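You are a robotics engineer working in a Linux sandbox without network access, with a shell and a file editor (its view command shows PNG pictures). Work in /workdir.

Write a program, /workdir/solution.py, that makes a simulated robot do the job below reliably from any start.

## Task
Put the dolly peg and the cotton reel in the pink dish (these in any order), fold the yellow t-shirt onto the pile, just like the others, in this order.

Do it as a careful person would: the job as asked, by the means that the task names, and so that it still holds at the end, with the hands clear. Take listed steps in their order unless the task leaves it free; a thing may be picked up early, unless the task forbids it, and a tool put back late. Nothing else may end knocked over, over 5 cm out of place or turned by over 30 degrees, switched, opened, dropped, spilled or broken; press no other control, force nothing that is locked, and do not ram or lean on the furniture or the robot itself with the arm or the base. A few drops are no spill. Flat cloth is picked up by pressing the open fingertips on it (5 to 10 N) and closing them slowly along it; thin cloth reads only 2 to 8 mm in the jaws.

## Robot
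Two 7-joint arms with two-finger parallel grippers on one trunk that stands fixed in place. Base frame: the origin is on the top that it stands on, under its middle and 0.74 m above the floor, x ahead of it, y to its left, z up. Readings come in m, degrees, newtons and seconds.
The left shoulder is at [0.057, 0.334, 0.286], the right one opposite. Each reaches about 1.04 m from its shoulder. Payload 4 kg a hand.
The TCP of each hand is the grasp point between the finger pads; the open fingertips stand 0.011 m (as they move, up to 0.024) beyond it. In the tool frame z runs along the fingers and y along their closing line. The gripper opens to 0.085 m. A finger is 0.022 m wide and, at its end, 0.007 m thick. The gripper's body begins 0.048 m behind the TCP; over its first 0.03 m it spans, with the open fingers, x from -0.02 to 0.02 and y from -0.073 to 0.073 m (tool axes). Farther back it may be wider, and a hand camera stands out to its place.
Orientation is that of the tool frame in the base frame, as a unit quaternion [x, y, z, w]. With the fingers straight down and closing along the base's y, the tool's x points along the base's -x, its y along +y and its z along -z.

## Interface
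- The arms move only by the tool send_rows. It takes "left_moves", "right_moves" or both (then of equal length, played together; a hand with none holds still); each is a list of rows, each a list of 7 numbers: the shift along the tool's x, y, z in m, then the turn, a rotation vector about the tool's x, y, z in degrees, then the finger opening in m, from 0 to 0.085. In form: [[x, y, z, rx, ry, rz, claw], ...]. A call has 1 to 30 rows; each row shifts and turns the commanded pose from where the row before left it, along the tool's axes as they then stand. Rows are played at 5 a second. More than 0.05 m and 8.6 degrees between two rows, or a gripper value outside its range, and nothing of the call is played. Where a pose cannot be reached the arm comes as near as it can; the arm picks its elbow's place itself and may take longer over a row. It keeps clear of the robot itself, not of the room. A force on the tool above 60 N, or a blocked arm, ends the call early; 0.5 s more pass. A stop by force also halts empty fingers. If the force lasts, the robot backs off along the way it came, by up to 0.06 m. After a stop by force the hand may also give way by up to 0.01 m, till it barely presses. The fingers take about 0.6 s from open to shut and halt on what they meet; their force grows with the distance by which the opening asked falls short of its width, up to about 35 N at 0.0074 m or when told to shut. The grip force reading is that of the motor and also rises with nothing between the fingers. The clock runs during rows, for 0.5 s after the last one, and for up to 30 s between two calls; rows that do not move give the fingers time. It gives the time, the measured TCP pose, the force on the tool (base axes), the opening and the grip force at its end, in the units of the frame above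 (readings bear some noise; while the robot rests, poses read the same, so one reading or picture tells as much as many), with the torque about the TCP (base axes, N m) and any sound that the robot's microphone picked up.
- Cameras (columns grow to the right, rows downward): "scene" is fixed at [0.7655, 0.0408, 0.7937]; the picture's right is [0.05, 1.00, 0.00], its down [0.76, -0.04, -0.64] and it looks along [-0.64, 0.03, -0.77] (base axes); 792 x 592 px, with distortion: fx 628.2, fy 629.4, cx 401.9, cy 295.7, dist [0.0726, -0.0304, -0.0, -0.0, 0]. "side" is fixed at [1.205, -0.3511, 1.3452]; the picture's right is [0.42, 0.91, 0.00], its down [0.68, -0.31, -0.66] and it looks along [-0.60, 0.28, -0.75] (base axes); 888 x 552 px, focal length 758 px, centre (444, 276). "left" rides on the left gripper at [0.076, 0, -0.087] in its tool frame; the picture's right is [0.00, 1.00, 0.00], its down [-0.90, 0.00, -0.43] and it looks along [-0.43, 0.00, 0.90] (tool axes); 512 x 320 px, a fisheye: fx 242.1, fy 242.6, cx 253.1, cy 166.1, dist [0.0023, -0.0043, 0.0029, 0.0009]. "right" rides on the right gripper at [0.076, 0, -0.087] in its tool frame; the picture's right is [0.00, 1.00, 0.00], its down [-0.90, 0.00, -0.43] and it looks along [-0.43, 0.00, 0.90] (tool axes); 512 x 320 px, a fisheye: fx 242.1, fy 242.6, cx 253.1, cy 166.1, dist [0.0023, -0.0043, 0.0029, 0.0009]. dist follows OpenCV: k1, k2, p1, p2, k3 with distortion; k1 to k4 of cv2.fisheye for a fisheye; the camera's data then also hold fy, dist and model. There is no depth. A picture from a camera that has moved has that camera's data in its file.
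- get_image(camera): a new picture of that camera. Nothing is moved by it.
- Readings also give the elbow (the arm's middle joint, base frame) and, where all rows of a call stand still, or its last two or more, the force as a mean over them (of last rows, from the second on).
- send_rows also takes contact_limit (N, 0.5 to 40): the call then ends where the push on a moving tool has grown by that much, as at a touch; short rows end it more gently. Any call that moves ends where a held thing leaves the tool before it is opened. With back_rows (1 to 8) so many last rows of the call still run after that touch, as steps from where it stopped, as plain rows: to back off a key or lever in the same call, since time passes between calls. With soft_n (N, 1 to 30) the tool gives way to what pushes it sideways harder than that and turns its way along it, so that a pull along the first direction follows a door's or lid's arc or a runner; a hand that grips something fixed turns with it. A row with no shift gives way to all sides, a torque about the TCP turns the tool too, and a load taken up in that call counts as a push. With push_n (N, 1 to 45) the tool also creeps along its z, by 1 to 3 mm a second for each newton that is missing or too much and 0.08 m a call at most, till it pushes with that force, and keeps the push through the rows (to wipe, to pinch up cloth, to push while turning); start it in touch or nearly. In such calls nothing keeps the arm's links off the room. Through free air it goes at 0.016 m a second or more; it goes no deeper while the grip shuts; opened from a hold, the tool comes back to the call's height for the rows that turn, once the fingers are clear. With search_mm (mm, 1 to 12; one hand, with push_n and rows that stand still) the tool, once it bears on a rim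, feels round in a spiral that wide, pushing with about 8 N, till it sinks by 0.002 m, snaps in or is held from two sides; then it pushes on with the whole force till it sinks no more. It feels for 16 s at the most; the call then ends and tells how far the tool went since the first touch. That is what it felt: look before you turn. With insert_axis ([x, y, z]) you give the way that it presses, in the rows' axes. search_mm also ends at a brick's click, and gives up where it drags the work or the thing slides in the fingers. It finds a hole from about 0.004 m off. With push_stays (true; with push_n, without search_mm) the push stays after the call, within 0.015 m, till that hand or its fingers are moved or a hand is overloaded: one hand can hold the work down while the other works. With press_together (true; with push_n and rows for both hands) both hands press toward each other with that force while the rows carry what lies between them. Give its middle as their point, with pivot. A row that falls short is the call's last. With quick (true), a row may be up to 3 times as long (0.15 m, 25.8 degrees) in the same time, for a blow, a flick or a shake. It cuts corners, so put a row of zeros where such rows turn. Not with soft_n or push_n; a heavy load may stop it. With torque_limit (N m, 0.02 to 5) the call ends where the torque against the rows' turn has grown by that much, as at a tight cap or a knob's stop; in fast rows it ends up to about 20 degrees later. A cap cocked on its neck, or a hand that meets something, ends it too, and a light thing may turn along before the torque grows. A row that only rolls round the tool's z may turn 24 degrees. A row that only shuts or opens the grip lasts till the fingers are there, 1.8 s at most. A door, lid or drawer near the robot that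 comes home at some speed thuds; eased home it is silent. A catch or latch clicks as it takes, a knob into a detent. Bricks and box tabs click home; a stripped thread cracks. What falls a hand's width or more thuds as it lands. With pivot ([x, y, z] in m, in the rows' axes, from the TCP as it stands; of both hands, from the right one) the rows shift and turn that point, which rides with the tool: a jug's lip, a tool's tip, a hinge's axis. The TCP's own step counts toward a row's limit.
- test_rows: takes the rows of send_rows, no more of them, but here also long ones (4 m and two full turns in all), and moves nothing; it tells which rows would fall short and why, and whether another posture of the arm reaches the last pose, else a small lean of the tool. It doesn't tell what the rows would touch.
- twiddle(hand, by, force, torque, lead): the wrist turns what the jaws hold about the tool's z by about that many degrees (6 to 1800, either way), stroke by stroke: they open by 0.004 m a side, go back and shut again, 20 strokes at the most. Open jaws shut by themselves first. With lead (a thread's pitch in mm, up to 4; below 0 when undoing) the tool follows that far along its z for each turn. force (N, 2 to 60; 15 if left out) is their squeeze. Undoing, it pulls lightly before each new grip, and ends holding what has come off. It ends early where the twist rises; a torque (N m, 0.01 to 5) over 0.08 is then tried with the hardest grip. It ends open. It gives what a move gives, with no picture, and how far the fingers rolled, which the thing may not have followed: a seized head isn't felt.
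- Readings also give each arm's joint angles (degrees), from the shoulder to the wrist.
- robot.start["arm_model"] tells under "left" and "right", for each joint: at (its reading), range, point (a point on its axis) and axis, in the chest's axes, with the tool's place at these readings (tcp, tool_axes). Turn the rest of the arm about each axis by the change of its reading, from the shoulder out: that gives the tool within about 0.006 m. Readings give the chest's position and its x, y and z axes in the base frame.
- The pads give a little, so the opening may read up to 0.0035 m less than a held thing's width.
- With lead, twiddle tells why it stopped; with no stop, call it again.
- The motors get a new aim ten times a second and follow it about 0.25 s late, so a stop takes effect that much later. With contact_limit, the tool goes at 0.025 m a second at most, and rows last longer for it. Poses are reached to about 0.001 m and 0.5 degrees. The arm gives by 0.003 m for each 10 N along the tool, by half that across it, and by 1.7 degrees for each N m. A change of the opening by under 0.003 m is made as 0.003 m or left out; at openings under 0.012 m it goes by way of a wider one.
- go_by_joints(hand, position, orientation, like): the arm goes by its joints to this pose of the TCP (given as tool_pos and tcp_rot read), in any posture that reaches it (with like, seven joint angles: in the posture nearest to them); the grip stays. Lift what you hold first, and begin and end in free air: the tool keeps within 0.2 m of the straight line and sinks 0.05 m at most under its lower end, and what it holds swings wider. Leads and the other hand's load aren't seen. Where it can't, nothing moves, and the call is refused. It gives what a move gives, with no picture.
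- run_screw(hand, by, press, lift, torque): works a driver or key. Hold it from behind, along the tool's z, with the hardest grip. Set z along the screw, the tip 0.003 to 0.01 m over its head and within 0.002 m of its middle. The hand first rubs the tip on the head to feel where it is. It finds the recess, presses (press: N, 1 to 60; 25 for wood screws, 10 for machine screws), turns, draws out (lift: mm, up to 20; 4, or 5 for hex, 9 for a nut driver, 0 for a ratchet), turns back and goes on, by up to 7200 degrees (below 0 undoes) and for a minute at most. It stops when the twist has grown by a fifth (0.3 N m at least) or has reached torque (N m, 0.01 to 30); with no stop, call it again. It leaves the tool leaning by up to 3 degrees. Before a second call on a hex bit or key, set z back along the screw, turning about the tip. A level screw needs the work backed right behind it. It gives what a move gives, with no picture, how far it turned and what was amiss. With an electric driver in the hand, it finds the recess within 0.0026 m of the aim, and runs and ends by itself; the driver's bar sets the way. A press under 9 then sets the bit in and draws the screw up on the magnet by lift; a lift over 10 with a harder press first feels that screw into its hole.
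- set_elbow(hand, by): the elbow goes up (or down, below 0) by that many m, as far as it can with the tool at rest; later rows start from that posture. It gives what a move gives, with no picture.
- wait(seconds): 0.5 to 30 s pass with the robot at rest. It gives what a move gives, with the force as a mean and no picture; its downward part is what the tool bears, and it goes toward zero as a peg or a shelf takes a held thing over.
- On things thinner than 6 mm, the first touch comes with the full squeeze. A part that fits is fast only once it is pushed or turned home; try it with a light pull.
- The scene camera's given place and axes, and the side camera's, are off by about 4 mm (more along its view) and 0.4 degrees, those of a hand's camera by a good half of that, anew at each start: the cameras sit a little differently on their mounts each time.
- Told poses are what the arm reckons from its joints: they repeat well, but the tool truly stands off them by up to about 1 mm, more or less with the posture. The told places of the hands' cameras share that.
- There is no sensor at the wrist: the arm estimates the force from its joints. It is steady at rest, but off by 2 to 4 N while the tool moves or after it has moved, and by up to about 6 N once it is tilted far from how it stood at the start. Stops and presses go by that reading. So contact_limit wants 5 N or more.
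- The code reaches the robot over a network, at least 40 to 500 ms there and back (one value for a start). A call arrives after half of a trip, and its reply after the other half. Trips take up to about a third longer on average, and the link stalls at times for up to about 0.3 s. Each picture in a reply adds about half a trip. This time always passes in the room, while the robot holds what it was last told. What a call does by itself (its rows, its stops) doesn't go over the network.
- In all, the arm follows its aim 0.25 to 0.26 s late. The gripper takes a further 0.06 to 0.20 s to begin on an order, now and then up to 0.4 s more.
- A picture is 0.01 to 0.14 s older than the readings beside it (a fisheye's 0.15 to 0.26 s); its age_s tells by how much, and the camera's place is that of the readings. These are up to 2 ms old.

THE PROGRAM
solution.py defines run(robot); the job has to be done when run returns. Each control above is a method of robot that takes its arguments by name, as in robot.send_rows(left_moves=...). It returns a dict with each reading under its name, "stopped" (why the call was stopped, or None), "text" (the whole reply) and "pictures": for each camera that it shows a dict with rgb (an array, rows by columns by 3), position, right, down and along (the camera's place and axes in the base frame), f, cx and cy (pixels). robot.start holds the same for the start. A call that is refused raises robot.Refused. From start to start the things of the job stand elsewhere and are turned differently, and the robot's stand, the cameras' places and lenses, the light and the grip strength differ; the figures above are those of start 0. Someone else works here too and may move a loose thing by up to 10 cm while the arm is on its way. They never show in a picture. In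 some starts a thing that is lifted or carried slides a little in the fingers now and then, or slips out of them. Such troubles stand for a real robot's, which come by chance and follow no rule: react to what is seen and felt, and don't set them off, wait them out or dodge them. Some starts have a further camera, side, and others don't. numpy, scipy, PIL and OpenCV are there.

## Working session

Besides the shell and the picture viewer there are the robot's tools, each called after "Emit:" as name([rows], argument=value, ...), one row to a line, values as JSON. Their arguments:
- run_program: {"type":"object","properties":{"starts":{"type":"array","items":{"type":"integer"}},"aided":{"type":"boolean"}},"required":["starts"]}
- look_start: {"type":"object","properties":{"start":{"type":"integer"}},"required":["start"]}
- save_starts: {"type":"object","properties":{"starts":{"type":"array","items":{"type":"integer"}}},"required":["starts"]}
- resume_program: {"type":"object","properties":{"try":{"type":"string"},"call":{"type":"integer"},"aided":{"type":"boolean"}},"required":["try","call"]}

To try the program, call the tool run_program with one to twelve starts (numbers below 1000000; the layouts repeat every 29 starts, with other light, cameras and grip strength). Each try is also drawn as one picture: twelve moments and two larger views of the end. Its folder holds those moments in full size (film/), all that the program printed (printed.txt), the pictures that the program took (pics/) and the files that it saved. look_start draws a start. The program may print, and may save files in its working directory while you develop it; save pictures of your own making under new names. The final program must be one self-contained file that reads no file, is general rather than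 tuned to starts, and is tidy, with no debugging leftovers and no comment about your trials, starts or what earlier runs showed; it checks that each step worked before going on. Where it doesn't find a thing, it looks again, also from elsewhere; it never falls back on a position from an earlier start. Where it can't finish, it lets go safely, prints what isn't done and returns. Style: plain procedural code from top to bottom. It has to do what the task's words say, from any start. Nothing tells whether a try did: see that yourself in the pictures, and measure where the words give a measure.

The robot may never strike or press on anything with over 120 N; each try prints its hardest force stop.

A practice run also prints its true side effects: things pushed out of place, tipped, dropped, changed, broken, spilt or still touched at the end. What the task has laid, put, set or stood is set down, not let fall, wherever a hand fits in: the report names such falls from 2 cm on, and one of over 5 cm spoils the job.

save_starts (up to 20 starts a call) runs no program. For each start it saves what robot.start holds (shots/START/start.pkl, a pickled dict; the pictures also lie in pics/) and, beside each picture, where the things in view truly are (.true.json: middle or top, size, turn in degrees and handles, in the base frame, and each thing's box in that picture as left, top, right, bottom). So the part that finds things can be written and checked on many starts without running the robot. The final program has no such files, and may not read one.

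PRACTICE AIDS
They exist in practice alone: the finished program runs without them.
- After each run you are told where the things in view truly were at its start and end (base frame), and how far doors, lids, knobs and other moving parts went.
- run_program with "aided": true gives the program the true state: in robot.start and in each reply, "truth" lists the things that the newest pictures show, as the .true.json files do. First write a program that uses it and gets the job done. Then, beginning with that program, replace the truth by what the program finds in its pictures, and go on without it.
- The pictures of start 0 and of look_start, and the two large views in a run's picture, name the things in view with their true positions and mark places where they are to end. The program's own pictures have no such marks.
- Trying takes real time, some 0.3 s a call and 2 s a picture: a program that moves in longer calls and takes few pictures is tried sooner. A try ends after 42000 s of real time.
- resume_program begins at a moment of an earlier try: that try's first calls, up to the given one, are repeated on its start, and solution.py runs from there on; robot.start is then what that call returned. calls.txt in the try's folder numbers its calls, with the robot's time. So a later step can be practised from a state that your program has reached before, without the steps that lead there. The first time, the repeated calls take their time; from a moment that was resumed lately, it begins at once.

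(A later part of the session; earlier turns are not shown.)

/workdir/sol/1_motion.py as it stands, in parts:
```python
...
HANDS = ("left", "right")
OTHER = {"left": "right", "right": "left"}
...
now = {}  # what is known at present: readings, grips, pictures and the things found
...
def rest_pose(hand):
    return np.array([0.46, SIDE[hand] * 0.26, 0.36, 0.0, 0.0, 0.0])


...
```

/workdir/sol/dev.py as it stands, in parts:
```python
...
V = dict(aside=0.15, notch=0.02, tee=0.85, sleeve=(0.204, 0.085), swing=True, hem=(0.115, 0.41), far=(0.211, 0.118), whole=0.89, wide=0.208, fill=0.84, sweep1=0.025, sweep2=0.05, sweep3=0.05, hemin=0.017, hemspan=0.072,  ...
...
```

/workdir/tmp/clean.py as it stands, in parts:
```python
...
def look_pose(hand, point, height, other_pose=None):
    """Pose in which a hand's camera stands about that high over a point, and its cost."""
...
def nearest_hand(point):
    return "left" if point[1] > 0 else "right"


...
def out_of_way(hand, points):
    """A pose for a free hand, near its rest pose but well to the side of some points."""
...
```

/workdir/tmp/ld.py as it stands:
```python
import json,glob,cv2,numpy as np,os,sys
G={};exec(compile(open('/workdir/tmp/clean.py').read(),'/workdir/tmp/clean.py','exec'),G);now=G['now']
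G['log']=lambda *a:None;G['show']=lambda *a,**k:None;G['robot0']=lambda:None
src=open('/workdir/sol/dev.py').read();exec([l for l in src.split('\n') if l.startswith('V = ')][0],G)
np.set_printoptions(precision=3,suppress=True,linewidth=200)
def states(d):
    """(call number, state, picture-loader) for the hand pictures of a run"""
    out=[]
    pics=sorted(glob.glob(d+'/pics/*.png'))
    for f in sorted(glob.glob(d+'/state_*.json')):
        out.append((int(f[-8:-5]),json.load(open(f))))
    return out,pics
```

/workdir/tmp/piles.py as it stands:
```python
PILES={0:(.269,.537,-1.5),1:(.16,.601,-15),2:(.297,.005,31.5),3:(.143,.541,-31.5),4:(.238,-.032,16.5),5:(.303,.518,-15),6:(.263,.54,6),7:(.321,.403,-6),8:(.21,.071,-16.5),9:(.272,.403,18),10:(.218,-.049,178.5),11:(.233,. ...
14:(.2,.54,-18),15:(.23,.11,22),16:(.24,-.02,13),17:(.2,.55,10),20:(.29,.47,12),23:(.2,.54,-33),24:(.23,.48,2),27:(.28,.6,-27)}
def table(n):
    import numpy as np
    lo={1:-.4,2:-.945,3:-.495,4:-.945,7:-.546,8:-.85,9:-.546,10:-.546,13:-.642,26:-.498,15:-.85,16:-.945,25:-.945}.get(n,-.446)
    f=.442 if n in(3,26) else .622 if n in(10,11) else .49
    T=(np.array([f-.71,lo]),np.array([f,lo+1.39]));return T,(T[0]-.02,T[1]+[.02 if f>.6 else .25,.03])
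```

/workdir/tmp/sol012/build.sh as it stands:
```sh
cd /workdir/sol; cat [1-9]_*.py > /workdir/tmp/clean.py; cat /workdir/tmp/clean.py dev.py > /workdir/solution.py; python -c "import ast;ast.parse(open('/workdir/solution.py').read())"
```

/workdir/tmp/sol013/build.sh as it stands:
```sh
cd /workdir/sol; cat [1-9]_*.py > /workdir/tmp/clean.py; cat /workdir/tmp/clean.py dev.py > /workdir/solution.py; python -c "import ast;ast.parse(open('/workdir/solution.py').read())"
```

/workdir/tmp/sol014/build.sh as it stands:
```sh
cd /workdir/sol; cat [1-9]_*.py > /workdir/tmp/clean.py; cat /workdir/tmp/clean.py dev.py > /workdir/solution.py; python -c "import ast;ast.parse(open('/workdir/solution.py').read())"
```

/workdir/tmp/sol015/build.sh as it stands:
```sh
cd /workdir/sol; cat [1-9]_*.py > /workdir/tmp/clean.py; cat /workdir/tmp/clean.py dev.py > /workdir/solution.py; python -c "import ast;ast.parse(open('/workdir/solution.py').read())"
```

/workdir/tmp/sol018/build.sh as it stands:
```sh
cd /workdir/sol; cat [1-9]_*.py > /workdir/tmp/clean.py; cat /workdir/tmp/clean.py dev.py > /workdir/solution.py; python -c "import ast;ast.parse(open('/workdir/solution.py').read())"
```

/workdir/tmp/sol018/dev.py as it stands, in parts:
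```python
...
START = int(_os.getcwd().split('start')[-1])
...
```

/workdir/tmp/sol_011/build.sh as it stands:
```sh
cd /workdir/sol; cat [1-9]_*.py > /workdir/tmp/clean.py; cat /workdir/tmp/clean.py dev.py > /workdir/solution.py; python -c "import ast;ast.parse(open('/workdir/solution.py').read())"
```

```bash
cd /workdir && sh sol/build.sh && for n in 0 11; do echo == $n; grep -v "overstretch" tmp/m$n.txt | uniq | head -12; awk '/^SHOW/{exit} {print}' tmp/mock/x_start$n/log.txt | grep -E "^[0-9]+ t=|STRAIN|near|contents|REFUSED" | cut -c1-150 | head -75; done
```

```text
== 0
   put cotton reel [ 0.174 -0.151  0.026]
   put dolly peg [ 0.203 -0.194  0.013]
   put pink dish [ 0.225 -0.375  0.019]
   put pink dish [ 0.196 -0.174  0.02 ]
Not done: the t-shirt is not folded onto the pile
sim 1002 real 264 calls 380
1 t=0.0 real=0 stand_up/survey {'hand': 'right'}
2 t=0.0 real=0 stand_up/survey {'hand': 'left'}
3 t=0.8 real=0 survey {'left_moves': 1, 'right_moves': 1}
4 t=1.2 real=0 take_picture/survey {'camera': 'left'}
5 t=1.5 real=0 take_picture/survey {'camera': 'right'}
6 t=3.5 real=1 survey {'left_moves': 7, 'right_moves': 7}
7 t=3.8 real=1 take_picture/survey {'camera': 'left'}
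8 t=4.2 real=1 take_picture/survey {'camera': 'right'}
9 t=6.2 real=1 travel/rest/survey {'left_moves': 7, 'right_moves': 7}
10 t=8.4 real=1 travel/look_at/find {'right_moves': 8}
11 t=8.8 real=1 take_picture/look_at/find/find_dish {'camera': 'right'}
near dish ((array([ 0.196, -0.175]), np.float64(2.9583330821303884)), np.float64(0.9562322340197418))
contents 0.0
12 t=10.6 real=1 travel/look_at/find {'right_moves': 6}
13 t=10.9 real=1 take_picture/look_at/find/put_in_dish {'camera': 'right'}
near reel ((array([ 0.454, -0.139]), np.float64(3.141592653589793)), np.float64(0.747931282427058))
14 t=12.2 real=1 take_small/put_in_dish {'right_moves': 3}
15 t=12.5 real=1 take_picture/take_small/put_in_dish {'camera': 'right'}
16 t=13.5 real=2 take_small/put_in_dish {'right_moves': 2}
17 t=13.8 real=2 take_picture/take_small/put_in_dish {'camera': 'right'}
18 t=14.9 real=2 lower/take_small/put_in_dish {'right_moves': 2, 'contact_limit': 8}
19 t=15.9 real=2 take_small/put_in_dish {'right_moves': 2}
20 t=17.2 real=2 set_in_dish/put_in_dish {'right_moves': 3}
21 t=19.8 real=2 set_in_dish/put_in_dish {'right_moves': 10}
22 t=20.1 real=2 take_picture/set_in_dish/put_in_dish {'camera': 'right'}
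23 t=21.0 real=2 lower/set_in_dish/put_in_dish {'right_moves': 1, 'contact_limit': 8}
24 t=22.0 real=2 set_in_dish/put_in_dish {'right_moves': 2}
25 t=23.6 real=2 set_in_dish/put_in_dish {'right_moves': 5}
26 t=26.1 real=2 travel/rest/put_in_dish {'right_moves': 9}
27 t=28.3 real=2 travel/look_at/find_dish {'right_moves': 8}
28 t=28.6 real=2 take_picture/look_at/find_dish/put_in_dish {'camera': 'right'}
contents 0.00100125
29 t=29.5 real=2 travel/look_at/find_dish {'right_moves': 1}
30 t=29.8 real=2 take_picture/look_at/find_dish/put_in_dish {'camera': 'right'}
contents 0.0009652500000000001
31 t=32.0 real=2 travel/rest/find {'right_moves': 8}
32 t=34.5 real=2 travel/look_at/find {'left_moves': 9}
33 t=34.8 real=2 take_picture/look_at/find/put_in_dish {'camera': 'left'}
near peg ((array([0.26 , 0.011]), np.float64(0.571338534720032)), np.float64(0.7514564132690429))
34 t=37.2 real=2 travel/rest/take_small {'left_moves': 9}
35 t=39.9 real=2 take_small/put_in_dish {'right_moves': 10}
36 t=40.2 real=2 take_picture/take_small/put_in_dish {'camera': 'right'}
37 t=41.2 real=2 take_small/put_in_dish {'right_moves': 2}
38 t=41.6 real=2 take_picture/take_small/put_in_dish {'camera': 'right'}
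39 t=42.6 real=2 lower/take_small/put_in_dish {'right_moves': 2, 'contact_limit': 8}
40 t=43.6 real=2 take_small/put_in_dish {'right_moves': 2}
41 t=44.9 real=2 set_in_dish/put_in_dish {'right_moves': 3}
42 t=47.1 real=2 set_in_dish/put_in_dish {'right_moves': 8}
43 t=47.4 real=2 take_picture/set_in_dish/put_in_dish {'camera': 'right'}
44 t=48.5 real=2 lower/set_in_dish/put_in_dish {'right_moves': 2, 'contact_limit': 8}
45 t=49.5 real=2 set_in_dish/put_in_dish {'right_moves': 2}
46 t=51.2 real=2 set_in_dish/put_in_dish {'right_moves': 5}
47 t=53.4 real=2 travel/rest/put_in_dish {'right_moves': 8}
48 t=55.6 real=2 travel/look_at/find_dish {'right_moves': 8}
49 t=56.0 real=2 take_picture/look_at/find_dish/put_in_dish {'camera': 'right'}
contents 0.002448
50 t=58.2 real=3 travel/rest/find {'right_moves': 8}
51 t=60.4 real=3 travel/look_at/find {'left_moves': 8}
52 t=60.8 real=3 take_picture/look_at/find/find_pile {'camera': 'left'}
near pile ((array([0.263, 0.537]), np.float64(-0.026179938779914945)), np.float64(0.8123180494905385))
53 t=63.0 real=3 travel/look_at/find {'left_moves': 8}
54 t=63.3 real=3 take_picture/look_at/find/find_shirt {'camera': 'left'}
near shirt ((array([0.207, 0.219]), np.float64(2.6847476751900117)), np.float64(0.970956867490708))
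55 t=64.4 real=3 travel/look_over/find_shirt {'left_moves': 2, 'right_moves': 2}
56 t=64.7 real=3 take_picture/look_over/find_shirt/fold_shirt {'camera': 'left'}
57 t=65.9 real=3 travel/look_over/find_shirt {'left_moves': 3, 'right_moves': 3}
58 t=66.2 real=3 take_picture/look_over/find_shirt/fold_shirt {'camera': 'left'}
59 t=67.5 real=3 travel/look_over/find_shirt {'left_moves': 3, 'right_moves': 3}
60 t=67.8 real=3 take_picture/look_over/find_shirt/fold_shirt {'camera': 'left'}
61 t=69.8 real=5 travel/rest/slide_dish {'left_moves': 7}
62 t=72.1 real=5 slide_dish/make_room/fold_shirt {'right_moves': 8}
63 t=72.4 real=5 take_picture/slide_dish/make_room/fold_shirt {'camera': 'right'}
64 t=73.4 real=5 slide_dish/make_room/fold_shirt {'right_moves': 2}
65 t=74.3 real=5 lower/slide_dish/make_room {'right_moves': 1, 'contact_limit': 8}
66 t=75.5 real=5 slide_dish/make_room/fold_shirt {'right_moves': 3}
== 11
   put cotton reel [0.207 0.7   0.026]
   put dolly peg [0.231 0.656 0.013]
   put pink dish [0.225 0.8   0.019]
   put pink dish [0.231 0.674 0.021]
Not done: the t-shirt is not folded onto the pile
sim 981 real 226 calls 364
1 t=0.0 real=0 stand_up/survey {'hand': 'right'}
2 t=0.0 real=0 stand_up/survey {'hand': 'left'}
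3 t=0.8 real=0 survey {'left_moves': 1, 'right_moves': 1}
4 t=1.2 real=0 take_picture/survey {'camera': 'left'}
5 t=1.5 real=0 take_picture/survey {'camera': 'right'}
6 t=3.5 real=1 survey {'left_moves': 7, 'right_moves': 7}
7 t=3.8 real=1 take_picture/survey {'camera': 'left'}
8 t=4.2 real=1 take_picture/survey {'camera': 'right'}
9 t=6.2 real=1 travel/rest/survey {'left_moves': 7, 'right_moves': 7}
10 t=9.2 real=1 travel/look_at/find {'left_moves': 12}
11 t=9.6 real=1 take_picture/look_at/find/find_dish {'camera': 'left'}
near dish ((array([0.229, 0.674]), np.float64(2.9059732045705586)), np.float64(0.9519512031889158))
contents 0.0
12 t=12.6 real=1 travel/look_at/find {'left_moves': 12}
13 t=12.9 real=1 take_picture/look_at/find/put_in_dish {'camera': 'left'}
14 t=16.4 real=1 travel/look_at/find {'left_moves': 14}
15 t=16.7 real=1 take_picture/look_at/find/put_in_dish {'camera': 'left'}
near reel ((array([0.008, 0.532]), np.float64(0.7853971647120395)), np.float64(0.7558701966711358))
16 t=19.3 real=1 take_small/put_in_dish {'left_moves': 10}
17 t=19.6 real=1 take_picture/take_small/put_in_dish {'camera': 'left'}
18 t=20.7 real=2 take_small/put_in_dish {'left_moves': 2}
19 t=21.0 real=2 take_picture/take_small/put_in_dish {'camera': 'left'}
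20 t=22.0 real=2 lower/take_small/put_in_dish {'left_moves': 2, 'contact_limit': 8}
21 t=23.1 real=2 take_small/put_in_dish {'left_moves': 2}
22 t=24.3 real=2 set_in_dish/put_in_dish {'left_moves': 3}
23 t=26.8 real=2 set_in_dish/put_in_dish {'left_moves': 9}
24 t=27.1 real=2 take_picture/set_in_dish/put_in_dish {'camera': 'left'}
25 t=27.9 real=2 lower/set_in_dish/put_in_dish {'left_moves': 1, 'contact_limit': 8}
26 t=29.0 real=2 set_in_dish/put_in_dish {'left_moves': 2}
27 t=30.6 real=2 set_in_dish/put_in_dish {'left_moves': 5}
28 t=33.8 real=2 travel/rest/put_in_dish {'left_moves': 13}
29 t=36.9 real=2 travel/look_at/find_dish {'left_moves': 12}
30 t=37.2 real=2 take_picture/look_at/find_dish/put_in_dish {'camera': 'left'}
contents 0.000936
31 t=38.0 real=2 travel/look_at/find_dish {'left_moves': 1}
32 t=38.4 real=2 take_picture/look_at/find_dish/put_in_dish {'camera': 'left'}
contents 0.00097875
33 t=41.4 real=2 travel/rest/find {'left_moves': 12}
34 t=41.7 real=2 take_picture/look_at/find/put_in_dish {'camera': 'right'}
35 t=45.4 real=2 travel/look_at/find {'left_moves': 15}
36 t=45.7 real=2 take_picture/look_at/find/put_in_dish {'camera': 'left'}
near peg ((array([0.073, 0.591]), np.float64(2.8501316433596138)), np.float64(0.7685551452636719))
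37 t=50.7 real=2 take_small/put_in_dish {'left_moves': 22}
38 t=51.0 real=2 take_picture/take_small/put_in_dish {'camera': 'left'}
39 t=52.1 real=2 take_small/put_in_dish {'left_moves': 2}
40 t=52.4 real=2 take_picture/take_small/put_in_dish {'camera': 'left'}
41 t=53.4 real=2 lower/take_small/put_in_dish {'left_moves': 2, 'contact_limit': 8}
42 t=54.5 real=2 take_small/put_in_dish {'left_moves': 2}
43 t=55.7 real=2 set_in_dish/put_in_dish {'left_moves': 3}
44 t=57.6 real=2 set_in_dish/put_in_dish {'left_moves': 6}
45 t=57.9 real=2 take_picture/set_in_dish/put_in_dish {'camera': 'left'}
46 t=58.9 real=2 lower/set_in_dish/put_in_dish {'left_moves': 2, 'contact_limit': 8}
47 t=60.0 real=2 set_in_dish/put_in_dish {'left_moves': 2}
48 t=61.6 real=2 set_in_dish/put_in_dish {'left_moves': 5}
49 t=66.6 real=2 travel/rest/put_in_dish {'left_moves': 22}
50 t=69.7 real=2 travel/look_at/find_dish {'left_moves': 12}
51 t=70.0 real=2 take_picture/look_at/find_dish/put_in_dish {'camera': 'left'}
contents 0.002448
52 t=74.2 real=3 travel/look_at/find {'left_moves': 18}
53 t=74.6 real=3 take_picture/look_at/find/find_pile {'camera': 'left'}
near pile ((array([0.233, 0.045]), np.float64(0.23561944901923448)), np.float64(0.813457330415755))
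54 t=76.4 real=3 travel/look_at/find {'left_moves': 6}
55 t=76.7 real=3 take_picture/look_at/find/find_shirt {'camera': 'left'}
near shirt ((array([0.256, 0.285]), np.float64(2.7945306987531575)), np.float64(0.9816049278541895))
56 t=77.6 real=3 travel/look_over/find_shirt {'left_moves': 1, 'right_moves': 1}
57 t=77.9 real=3 take_picture/look_over/find_shirt/fold_shirt {'camera': 'left'}
58 t=78.9 real=3 travel/look_over/find_shirt {'left_moves': 2, 'right_moves': 2}
59 t=79.2 real=3 take_picture/look_over/find_shirt/fold_shirt {'camera': 'left'}
60 t=80.1 real=3 travel/look_over/find_shirt {'left_moves': 1, 'right_moves': 1}
61 t=80.4 real=3 take_picture/look_over/find_shirt/fold_shirt {'camera': 'left'}
62 t=83.0 real=4 slide_dish/make_room/fold_shirt {'left_moves': 10}
63 t=83.4 real=4 take_picture/slide_dish/make_room/fold_shirt {'camera': 'left'}
64 t=84.4 real=4 slide_dish/make_room/fold_shirt {'left_moves': 2}
65 t=85.2 real=4 lower/slide_dish/make_room {'left_moves': 1, 'contact_limit': 8}
66 t=86.5 real=4 slide_dish/make_room/fold_shirt {'left_moves': 3}
```

```bash
cd /workdir && cat > sol/variants.py <<'EOF'
V.update(limit=17000)
_s = [39, 40, 32, 30, 303, 60, 33, 37, 44, 51, 55, 43]
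_k = _s.index(START) if START in _s else 0
V.update(sweep1=(0.025, 0.045)[_k % 2])
EOF
sh sol/build.sh && rm -rf tmp/sol019 && cp -r sol tmp/sol019 && cd tmp && python - <<'EOF'
from ld import *
from piles import *
globals().update({k:G[k] for k in 'look_pose out_of_way rest_pose HANDS OTHER nearest_hand'.split()})
for n in (0,1,3,2,4,8,10,11,13,22):
    x,y,a=PILES[n];now['table'],now['room']=table(n);now['pile']=(np.array([x,y]),np.radians(a));G['choose_work_place']()
    for h in HANDS: now[h]=rest_pose(h)
    out=[]
    for aim,hh in ((now['work']+[.06,0],.52),(np.array([.32,now['work'][1]]),.5),(np.array([.32,now['work'][1]*.6]),.42),(now['pile'][0],.42)):
        h=nearest_hand(aim);p,c=look_pose(h,aim,hh,out_of_way(OTHER[h],[aim]));out.append('%s c%.2f h%4.0f lean %3.0f %3.0f'%(h[0],c,*np.degrees(p[3:])))
    print(n,' | '.join(out))
EOF
```

```text
0 l c0.00 h   6 lean   0   0 | l c0.00 h  -5 lean   0   0 | l c0.00 h  -6 lean   0   0 | l c0.00 h  -1 lean   0   0
1 l c0.00 h   6 lean   0   0 | l c0.00 h  -5 lean   0   0 | l c0.00 h  -6 lean   0   0 | l c0.00 h  -6 lean   0   0
3 l c0.00 h   4 lean   0   0 | l c0.00 h  -5 lean   0   0 | l c0.00 h  -6 lean   0   0 | l c0.00 h  -7 lean   0   0
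2 r c0.00 h   5 lean   0   0 | r c0.00 h   6 lean   0   0 | r c0.00 h  -7 lean   0   0 | l c0.00 h   6 lean   0   0
4 r c0.00 h   1 lean   0   0 | r c0.00 h   1 lean   0   0 | r c0.00 h   5 lean   0   0 | r c0.00 h  -1 lean   0   0
8 r c0.00 h  -6 lean   0   0 | r c0.00 h  -6 lean   0   0 | r c0.00 h  -6 lean   0   0 | l c0.00 h  -0 lean   0   0
10 l c0.00 h   6 lean   0   0 | l c0.00 h   6 lean   0   0 | l c0.00 h   6 lean   0   0 | r c0.00 h   1 lean   0   0
11 l c0.00 h  -0 lean   0   0 | l c0.00 h   0 lean   0   0 | l c0.00 h  -4 lean   0   0 | l c0.00 h   1 lean   0   0
13 r c0.00 h  -1 lean   0   0 | r c0.00 h  -2 lean   0   0 | r c0.00 h   2 lean   0   0 | l c0.00 h   1 lean   0   0
22 l c0.00 h   6 lean   0   0 | l c0.00 h  -5 lean   0   0 | l c0.00 h  -6 lean   0   0 | l c0.00 h   1 lean   0   0
```

Emit:
run_program(starts=[39,40,32,30,303,60,33,37,44,51,55,43], aided=true)

```text
start 39: the program ran to its end; ended at 667 s after 273 calls; force stops 0; side effects: none; picture: runs/019_start39/film.png
truly, at the start (base frame, m): dolly peg middle [0.215, 0.386, 0.008], turned 4.0 degrees; dolly dish top [0.203, 0.555, 0.004], turned -119.0 degrees; cotton reel middle [0.02, 0.546, 0.021], turned -80.0 degrees; yellow t-shirt middle [0.207, 0.194, 0.03], its own corners (two of the hem, then the upper outer ends) [[0.171, 0.204, 0.002], [0.178, 0.262, 0.002], [0.161, 0.224, 0.023], [0.241, 0.196, 0.001]], the middle of its top edge [0.237, 0.26, 0.003], 21% lying open; pink dish middle [0.203, 0.555, 0.018], turned -119.0 degrees; folded teal t-shirt middle [0.224, -0.053, 0.031], turned -92.0 degrees; folded red t-shirt middle [0.223, -0.064, 0.01], turned -95.0 degrees
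truly, at the end (base frame, m): dolly peg middle [0.205, 0.524, 0.012], turned -31.0 degrees; dolly dish top [0.204, 0.548, 0.004], turned -122.0 degrees; cotton reel middle [0.188, 0.578, 0.025], turned -84.0 degrees; yellow t-shirt middle [0.206, -0.061, 0.067], its own corners (two of the hem, then the upper outer ends) [[0.212, -0.055, 0.048], [0.282, -0.1, 0.047], [0.258, -0.003, 0.06], [0.224, -0.08, 0.057]], the middle of its top edge [0.308, -0.049, 0.043], 21% lying open
Not done: the t-shirt is not folded onto the pile

start 40: the program ran to its end; ended at 999 s after 638 calls; force stops 0; side effects: none; picture: runs/019_start40/film.png
truly, at the start (base frame, m): dolly peg middle [0.075, 0.591, 0.008], turned 163.0 degrees; dolly dish top [0.231, 0.674, 0.004], turned -104.0 degrees; cotton reel middle [0.01, 0.532, 0.021], turned 93.0 degrees; yellow t-shirt middle [0.244, 0.286, 0.03], its own corners (two of the hem, then the upper outer ends) [[0.208, 0.28, 0.002], [0.189, 0.335, 0.002], [0.19, 0.294, 0.023], [0.274, 0.302, 0.001]], the middle of its top edge [0.244, 0.358, 0.003], 21% lying open; pink dish middle [0.231, 0.674, 0.018], turned -104.0 degrees; folded teal t-shirt middle [0.233, 0.045, 0.031], turned -77.0 degrees; folded red t-shirt middle [0.235, 0.043, 0.01], turned -80.0 degrees
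truly, at the end (base frame, m): dolly peg middle [0.233, 0.656, 0.012], turned 167.0 degrees; dolly dish top [0.23, 0.673, 0.004], turned -104.0 degrees; cotton reel middle [0.208, 0.703, 0.025], turned 95.0 degrees; yellow t-shirt middle [0.294, 0.426, 0.007], its own corners (two of the hem, then the upper outer ends) [[0.499, 0.271, 0.002], [0.485, 0.59, 0.012], [0.169, 0.622, 0.029], [0.181, 0.197, 0.015]], the middle of its top edge [0.18, 0.417, 0.01], 71% lying open
Not done: the t-shirt is not folded onto the pile

start 32: the program ran to its end; ended at 959 s after 398 calls; force stops 0; side effects: none; picture: runs/019_start32/film.png
truly, at the start (base frame, m): dolly peg middle [0.228, -0.098, 0.008], turned -114.0 degrees; dolly dish top [0.008, -0.162, 0.004], turned 85.0 degrees; cotton reel middle [0.383, 0.076, 0.021], turned 2.0 degrees; yellow t-shirt middle [0.123, 0.164, 0.03], its own corners (two of the hem, then the upper outer ends) [[0.158, 0.177, 0.002], [0.187, 0.126, 0.002], [0.178, 0.167, 0.023], [0.097, 0.142, 0.001]], the middle of its top edge [0.138, 0.093, 0.003], 21% lying open
truly, at the end (base frame, m): dolly peg middle [0.307, -0.377, 0.012], turned 114.0 degrees; dolly dish top [0.321, -0.371, 0.004], turned 25.0 degrees; cotton reel middle [0.322, -0.339, 0.025], turned 2.0 degrees; yellow t-shirt middle [0.303, 0.183, 0.024], its own corners (two of the hem, then the upper outer ends) [[0.339, 0.161, 0.001], [0.316, 0.028, 0.004], [0.307, 0.143, 0.033], [0.374, 0.193, 0.011]], the middle of its top edge [0.318, 0.2, 0.071], 23% lying open; folded teal t-shirt middle [0.14, 0.537, 0.031], turned 57.0 degrees; folded red t-shirt middle [0.148, 0.539, 0.01], turned 55.0 degrees
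                 ~~~~~~~~~~~~~~~^^^^^^^^^^^^^^^^^^^^^^^^^^^^^^^^^^^^^^^^^^^^^^^^^^^^^^^^^^^^^^^^^^^^^^^^^^^
  File "solution.py", line 1480, in call
    if _time.time() - _T0 > V.get('limit', 7000): raise TimeoutError
                                                  ^^^^^^^^^^^^^^^^^^
TimeoutError

start 30: the program ran to its end; ended at 888 s after 362 calls; force stops 0; side effects: child tee is still touched; picture: runs/019_start30/film.png
truly, at the start (base frame, m): dolly peg middle [0.364, 0.21, 0.008], turned 56.0 degrees; dolly dish top [0.239, -0.111, 0.004], turned -123.0 degrees; cotton reel middle [0.396, -0.108, 0.021], turned -3.0 degrees; yellow t-shirt middle [0.241, 0.322, 0.03], its own corners (two of the hem, then the upper outer ends) [[0.277, 0.321, 0.002], [0.284, 0.262, 0.002], [0.292, 0.303, 0.023], [0.208, 0.313, 0.001]], the middle of its top edge [0.226, 0.252, 0.003], 21% lying open; pink dish middle [0.239, -0.111, 0.018], turned -123.0 degrees
truly, at the end (base frame, m): dolly peg middle [0.332, -0.34, 0.012], turned -4.0 degrees; dolly dish top [0.325, -0.323, 0.004], turned -93.0 degrees; cotton reel middle [0.302, -0.299, 0.025], turned 53.0 degrees; yellow t-shirt middle [0.264, 0.007, 0.006], its own corners (two of the hem, then the upper outer ends) [[0.192, 0.217, 0.008], [0.385, 0.214, 0.01], [0.475, -0.042, 0.007], [0.275, -0.132, 0.009]], the middle of its top edge [0.249, -0.171, 0.002], 66% lying open; pink dish middle [0.325, -0.323, 0.018], turned -93.0 degrees
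 note(robot.send_rows(**rows, **options))["stopped"]
                    ~~~~~~~~~~~~~~~^^^^^^^^^^^^^^^^^^^
  File "solution.py", line 1480, in call
    if _time.time() - _T0 > V.get('limit', 7000): raise TimeoutError
                                                  ^^^^^^^^^^^^^^^^^^
TimeoutError

start 303: the program ran to its end; ended at 613 s after 252 calls; force stops 0; side effects: none; picture: runs/019_start303/film.png
truly, at the start (base frame, m): dolly peg middle [0.356, -0.163, 0.008], turned -58.0 degrees; dolly dish top [0.225, -0.389, 0.004], turned 121.0 degrees; cotton reel middle [0.376, -0.355, 0.021], turned 53.0 degrees; yellow t-shirt middle [0.234, 0.029, 0.03], its own corners (two of the hem, then the upper outer ends) [[0.271, 0.027, 0.002], [0.276, -0.032, 0.002], [0.285, 0.009, 0.023], [0.201, 0.02, 0.001]], the middle of its top edge [0.218, -0.041, 0.003], 21% lying open; pink dish middle [0.225, -0.389, 0.018], turned 121.0 degrees
truly, at the end (base frame, m): dolly peg middle [0.207, -0.371, 0.012], turned 32.0 degrees; dolly dish top [0.221, -0.387, 0.004], turned 121.0 degrees; cotton reel middle [0.26, -0.392, 0.025], turned 25.0 degrees; yellow t-shirt middle [0.326, 0.255, 0.063], its own corners (two of the hem, then the upper outer ends) [[0.214, 0.255, 0.052], [0.29, 0.313, 0.045], [0.264, 0.252, 0.06], [0.366, 0.275, 0.063]], the middle of its top edge [0.215, 0.258, 0.07], 22% lying open; folded teal t-shirt middle [0.303, 0.272, 0.031], turned 75.0 degrees; folded red t-shirt middle [0.307, 0.281, 0.01], turned 73.0 degrees
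Done.

start 60: the program ran to its end; ended at 816 s after 314 calls; force stops 0; side effects: none; picture: runs/019_start60/film.png
truly, at the start (base frame, m): dolly peg middle [0.332, -0.478, 0.008], turned -92.0 degrees; dolly dish top [0.116, -0.61, 0.004], turned 77.0 degrees; cotton reel middle [0.255, -0.532, 0.021], turned 122.0 degrees; yellow t-shirt middle [0.233, -0.248, 0.03], its own corners (two of the hem, then the upper outer ends) [[0.267, -0.262, 0.002], [0.254, -0.319, 0.002], [0.275, -0.283, 0.023], [0.199, -0.245, 0.001]], the middle of its top edge [0.195, -0.309, 0.003], 21% lying open; folded teal t-shirt middle [0.288, -0.005, 0.031], turned 121.0 degrees; folded red t-shirt middle [0.286, 0.006, 0.01], turned 118.0 degrees
truly, at the end (base frame, m): dolly peg middle [0.123, -0.623, 0.012], turned -13.0 degrees; dolly dish top [0.117, -0.607, 0.004], turned 77.0 degrees; cotton reel middle [0.095, -0.584, 0.025], turned 47.0 degrees; yellow t-shirt middle [0.278, -0.033, 0.054], its own corners (two of the hem, then the upper outer ends) [[0.2, -0.116, 0.032], [0.192, -0.026, 0.048], [0.271, -0.016, 0.046], [0.237, -0.044, 0.053]], the middle of its top edge [0.191, -0.083, 0.043], 27% lying open
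Not done: the t-shirt is not folded onto the pile

start 33: the program ran to its end; ended at 700 s after 263 calls; force stops 0; side effects: none; picture: runs/019_start33/film.png
truly, at the start (base frame, m): dolly peg middle [0.356, -0.562, 0.008], turned -73.0 degrees; dolly dish top [0.164, -0.517, 0.004], turned 106.0 degrees; cotton reel middle [0.418, -0.512, 0.021], turned -90.0 degrees; yellow t-shirt middle [0.274, -0.351, 0.03], its own corners (two of the hem, then the upper outer ends) [[0.31, -0.354, 0.002], [0.314, -0.413, 0.002], [0.324, -0.372, 0.023], [0.24, -0.359, 0.001]], the middle of its top edge [0.255, -0.42, 0.003], 21% lying open; folded teal t-shirt middle [0.239, -0.029, 0.031], turned 103.0 degrees; folded red t-shirt middle [0.237, -0.027, 0.01], turned 101.0 degrees; pink dish middle [0.164, -0.517, 0.018], turned 106.0 degrees
truly, at the end (base frame, m): dolly peg middle [0.155, -0.506, 0.012], turned 20.0 degrees; dolly dish top [0.166, -0.519, 0.004], turned 107.0 degrees; cotton reel middle [0.207, -0.533, 0.025], turned -131.0 degrees; yellow t-shirt middle [0.278, -0.074, 0.048], its own corners (two of the hem, then the upper outer ends) [[0.252, -0.095, 0.047], [0.379, -0.04, 0.002], [0.261, -0.007, 0.043], [0.273, -0.053, 0.043]], the middle of its top edge [0.141, -0.063, 0.043], 32% lying open
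Not done: the t-shirt is not folded onto the pile

start 37: the program ran to its end; ended at 907 s after 340 calls; force stops 0; side effects: none; picture: runs/019_start37/film.png
truly, at the start (base frame, m): dolly peg middle [0.197, -0.478, 0.008], turned -76.0 degrees; dolly dish top [0.315, -0.603, 0.004], turned -79.0 degrees; cotton reel middle [0.33, -0.339, 0.021], turned -158.0 degrees; yellow t-shirt middle [0.204, -0.147, 0.03], its own corners (two of the hem, then the upper outer ends) [[0.24, -0.137, 0.002], [0.265, -0.19, 0.002], [0.259, -0.149, 0.023], [0.176, -0.167, 0.001]], the middle of its top edge [0.213, -0.219, 0.003], 21% lying open; folded teal t-shirt middle [0.211, 0.062, 0.031], turned 73.0 degrees; pink dish middle [0.315, -0.603, 0.018], turned -79.0 degrees; folded red t-shirt middle [0.216, 0.069, 0.01], turned 70.0 degrees
truly, at the end (base frame, m): dolly peg middle [0.306, -0.591, 0.012], turned 10.0 degrees; dolly dish top [0.316, -0.604, 0.004], turned -79.0 degrees; cotton reel middle [0.351, -0.622, 0.025], turned 153.0 degrees; yellow t-shirt middle [0.221, 0.064, 0.056], its own corners (two of the hem, then the upper outer ends) [[0.113, 0.065, 0.043], [0.155, 0.145, 0.049], [0.185, 0.053, 0.046], [0.199, 0.125, 0.062]], the middle of its top edge [0.121, 0.096, 0.043], 26% lying open
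Done.

start 44: the program ran to its end; ended at 878 s after 328 calls; force stops 0; side effects: child tee is still touched; picture: runs/019_start44/film.png
truly, at the start (base frame, m): dolly peg middle [0.356, -0.567, 0.008], turned -22.0 degrees; dolly dish top [0.125, -0.673, 0.004], turned 109.0 degrees; cotton reel middle [0.21, -0.497, 0.021], turned -100.0 degrees; yellow t-shirt middle [0.253, -0.33, 0.03], its own corners (two of the hem, then the upper outer ends) [[0.288, -0.32, 0.002], [0.314, -0.373, 0.002], [0.308, -0.331, 0.023], [0.225, -0.35, 0.001]], the middle of its top edge [0.262, -0.402, 0.003], 21% lying open; folded teal t-shirt middle [0.229, 0.114, 0.031], turned 112.0 degrees
truly, at the end (base frame, m): dolly peg middle [0.113, -0.747, 0.012], turned 17.0 degrees; dolly dish top [0.122, -0.764, 0.004], turned 108.0 degrees; cotton reel middle [0.157, -0.77, 0.025], turned -142.0 degrees; yellow t-shirt middle [0.276, -0.34, 0.006], its own corners (two of the hem, then the upper outer ends) [[0.464, -0.197, 0.014], [0.483, -0.491, 0.011], [0.181, -0.578, 0.018], [0.175, -0.134, 0.001]], the middle of its top edge [0.252, -0.345, 0.016], 75% lying open; folded teal t-shirt middle [0.229, 0.114, 0.031], turned 112.0 degrees; folded red t-shirt middle [0.227, 0.121, 0.01], turned 109.0 degrees
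                 ~~~~~~~~~~~~~~~^^^^^^^^^^^^^^^^^^^^^^^^^^^^^^^^^^^^^^^^^^^^^^^^^^^^^^^^^^^^^^^^^^^^^^^^^^^
  File "solution.py", line 1480, in call
    if _time.time() - _T0 > V.get('limit', 7000): raise TimeoutError
                                                  ^^^^^^^^^^^^^^^^^^
TimeoutError

start 51: the program ran to its end; ended at 549 s after 251 calls; force stops 0; side effects: none; picture: runs/019_start51/film.png
truly, at the start (base frame, m): dolly peg middle [0.2, -0.17, 0.008], turned 52.0 degrees; dolly dish top [0.366, 0.003, 0.004], turned -108.0 degrees; cotton reel middle [0.384, -0.172, 0.021], turned -170.0 degrees; yellow t-shirt middle [0.264, 0.256, 0.03], its own corners (two of the hem, then the upper outer ends) [[0.301, 0.257, 0.002], [0.312, 0.2, 0.002], [0.317, 0.241, 0.023], [0.232, 0.244, 0.001]], the middle of its top edge [0.255, 0.184, 0.003], 21% lying open; pink dish middle [0.366, 0.003, 0.018], turned -108.0 degrees
truly, at the end (base frame, m): dolly peg middle [0.38, -0.023, 0.012], turned -19.0 degrees; dolly dish top [0.37, 0.001, 0.004], turned -108.0 degrees; cotton reel middle [0.353, 0.024, 0.025], turned -128.0 degrees; yellow t-shirt middle [0.343, 0.613, 0.055], its own corners (two of the hem, then the upper outer ends) [[0.247, 0.569, 0.051], [0.258, 0.667, 0.05], [0.317, 0.586, 0.047], [0.301, 0.64, 0.062]], the middle of its top edge [0.242, 0.63, 0.043], 27% lying open
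Done.

start 55: the program ran to its end; ended at 664 s after 253 calls; force stops 0; side effects: none; picture: runs/019_start55/film.png
truly, at the start (base frame, m): dolly peg middle [0.197, -0.225, 0.008], turned -105.0 degrees; dolly dish top [0.222, -0.07, 0.004], turned -50.0 degrees; cotton reel middle [0.356, -0.146, 0.021], turned 51.0 degrees; yellow t-shirt middle [0.159, 0.19, 0.03], its own corners (two of the hem, then the upper outer ends) [[0.195, 0.187, 0.002], [0.199, 0.128, 0.002], [0.209, 0.168, 0.023], [0.125, 0.183, 0.001]], the middle of its top edge [0.14, 0.121, 0.003], 21% lying open; pink dish middle [0.222, -0.07, 0.018], turned -50.0 degrees
truly, at the end (base frame, m): dolly peg middle [0.202, -0.06, 0.012], turned -135.0 degrees; dolly dish top [0.222, -0.068, 0.004], turned -47.0 degrees; cotton reel middle [0.264, -0.066, 0.025], turned 29.0 degrees; yellow t-shirt middle [0.277, 0.529, 0.059], its own corners (two of the hem, then the upper outer ends) [[0.2, 0.45, 0.062], [0.163, 0.54, 0.051], [0.277, 0.511, 0.074], [0.246, 0.544, 0.05]], the middle of its top edge [0.185, 0.508, 0.056], 24% lying open
Done.

start 43: the program ran to its end; ended at 469 s after 227 calls; force stops 0; side effects: none; picture: runs/019_start43/film.png
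truly, at the start (base frame, m): dolly peg middle [0.252, -0.085, 0.008], turned 71.0 degrees; dolly dish top [0.111, -0.125, 0.004], turned 107.0 degrees; cotton reel middle [0.259, 0.07, 0.021], turned 95.0 degrees; yellow t-shirt middle [0.213, 0.312, 0.03], its own corners (two of the hem, then the upper outer ends) [[0.249, 0.302, 0.002], [0.243, 0.244, 0.002], [0.259, 0.282, 0.023], [0.179, 0.309, 0.001]], the middle of its top edge [0.184, 0.246, 0.003], 21% lying open; pink dish middle [0.111, -0.125, 0.018], turned 107.0 degrees; folded teal t-shirt middle [0.205, 0.537, 0.031], turned 72.0 degrees; folded red t-shirt middle [0.21, 0.543, 0.01], turned 69.0 degrees
truly, at the end (base frame, m): dolly peg middle [0.099, -0.108, 0.012], turned 19.0 degrees; dolly dish top [0.11, -0.122, 0.004], turned 109.0 degrees; cotton reel middle [0.144, -0.122, 0.025], turned 175.0 degrees; yellow t-shirt middle [0.222, 0.529, 0.057], its own corners (two of the hem, then the upper outer ends) [[0.11, 0.504, 0.053], [0.16, 0.616, 0.049], [0.193, 0.531, 0.066], [0.196, 0.498, 0.047]], the middle of its top edge [0.128, 0.569, 0.046], 26% lying open
Done.
```

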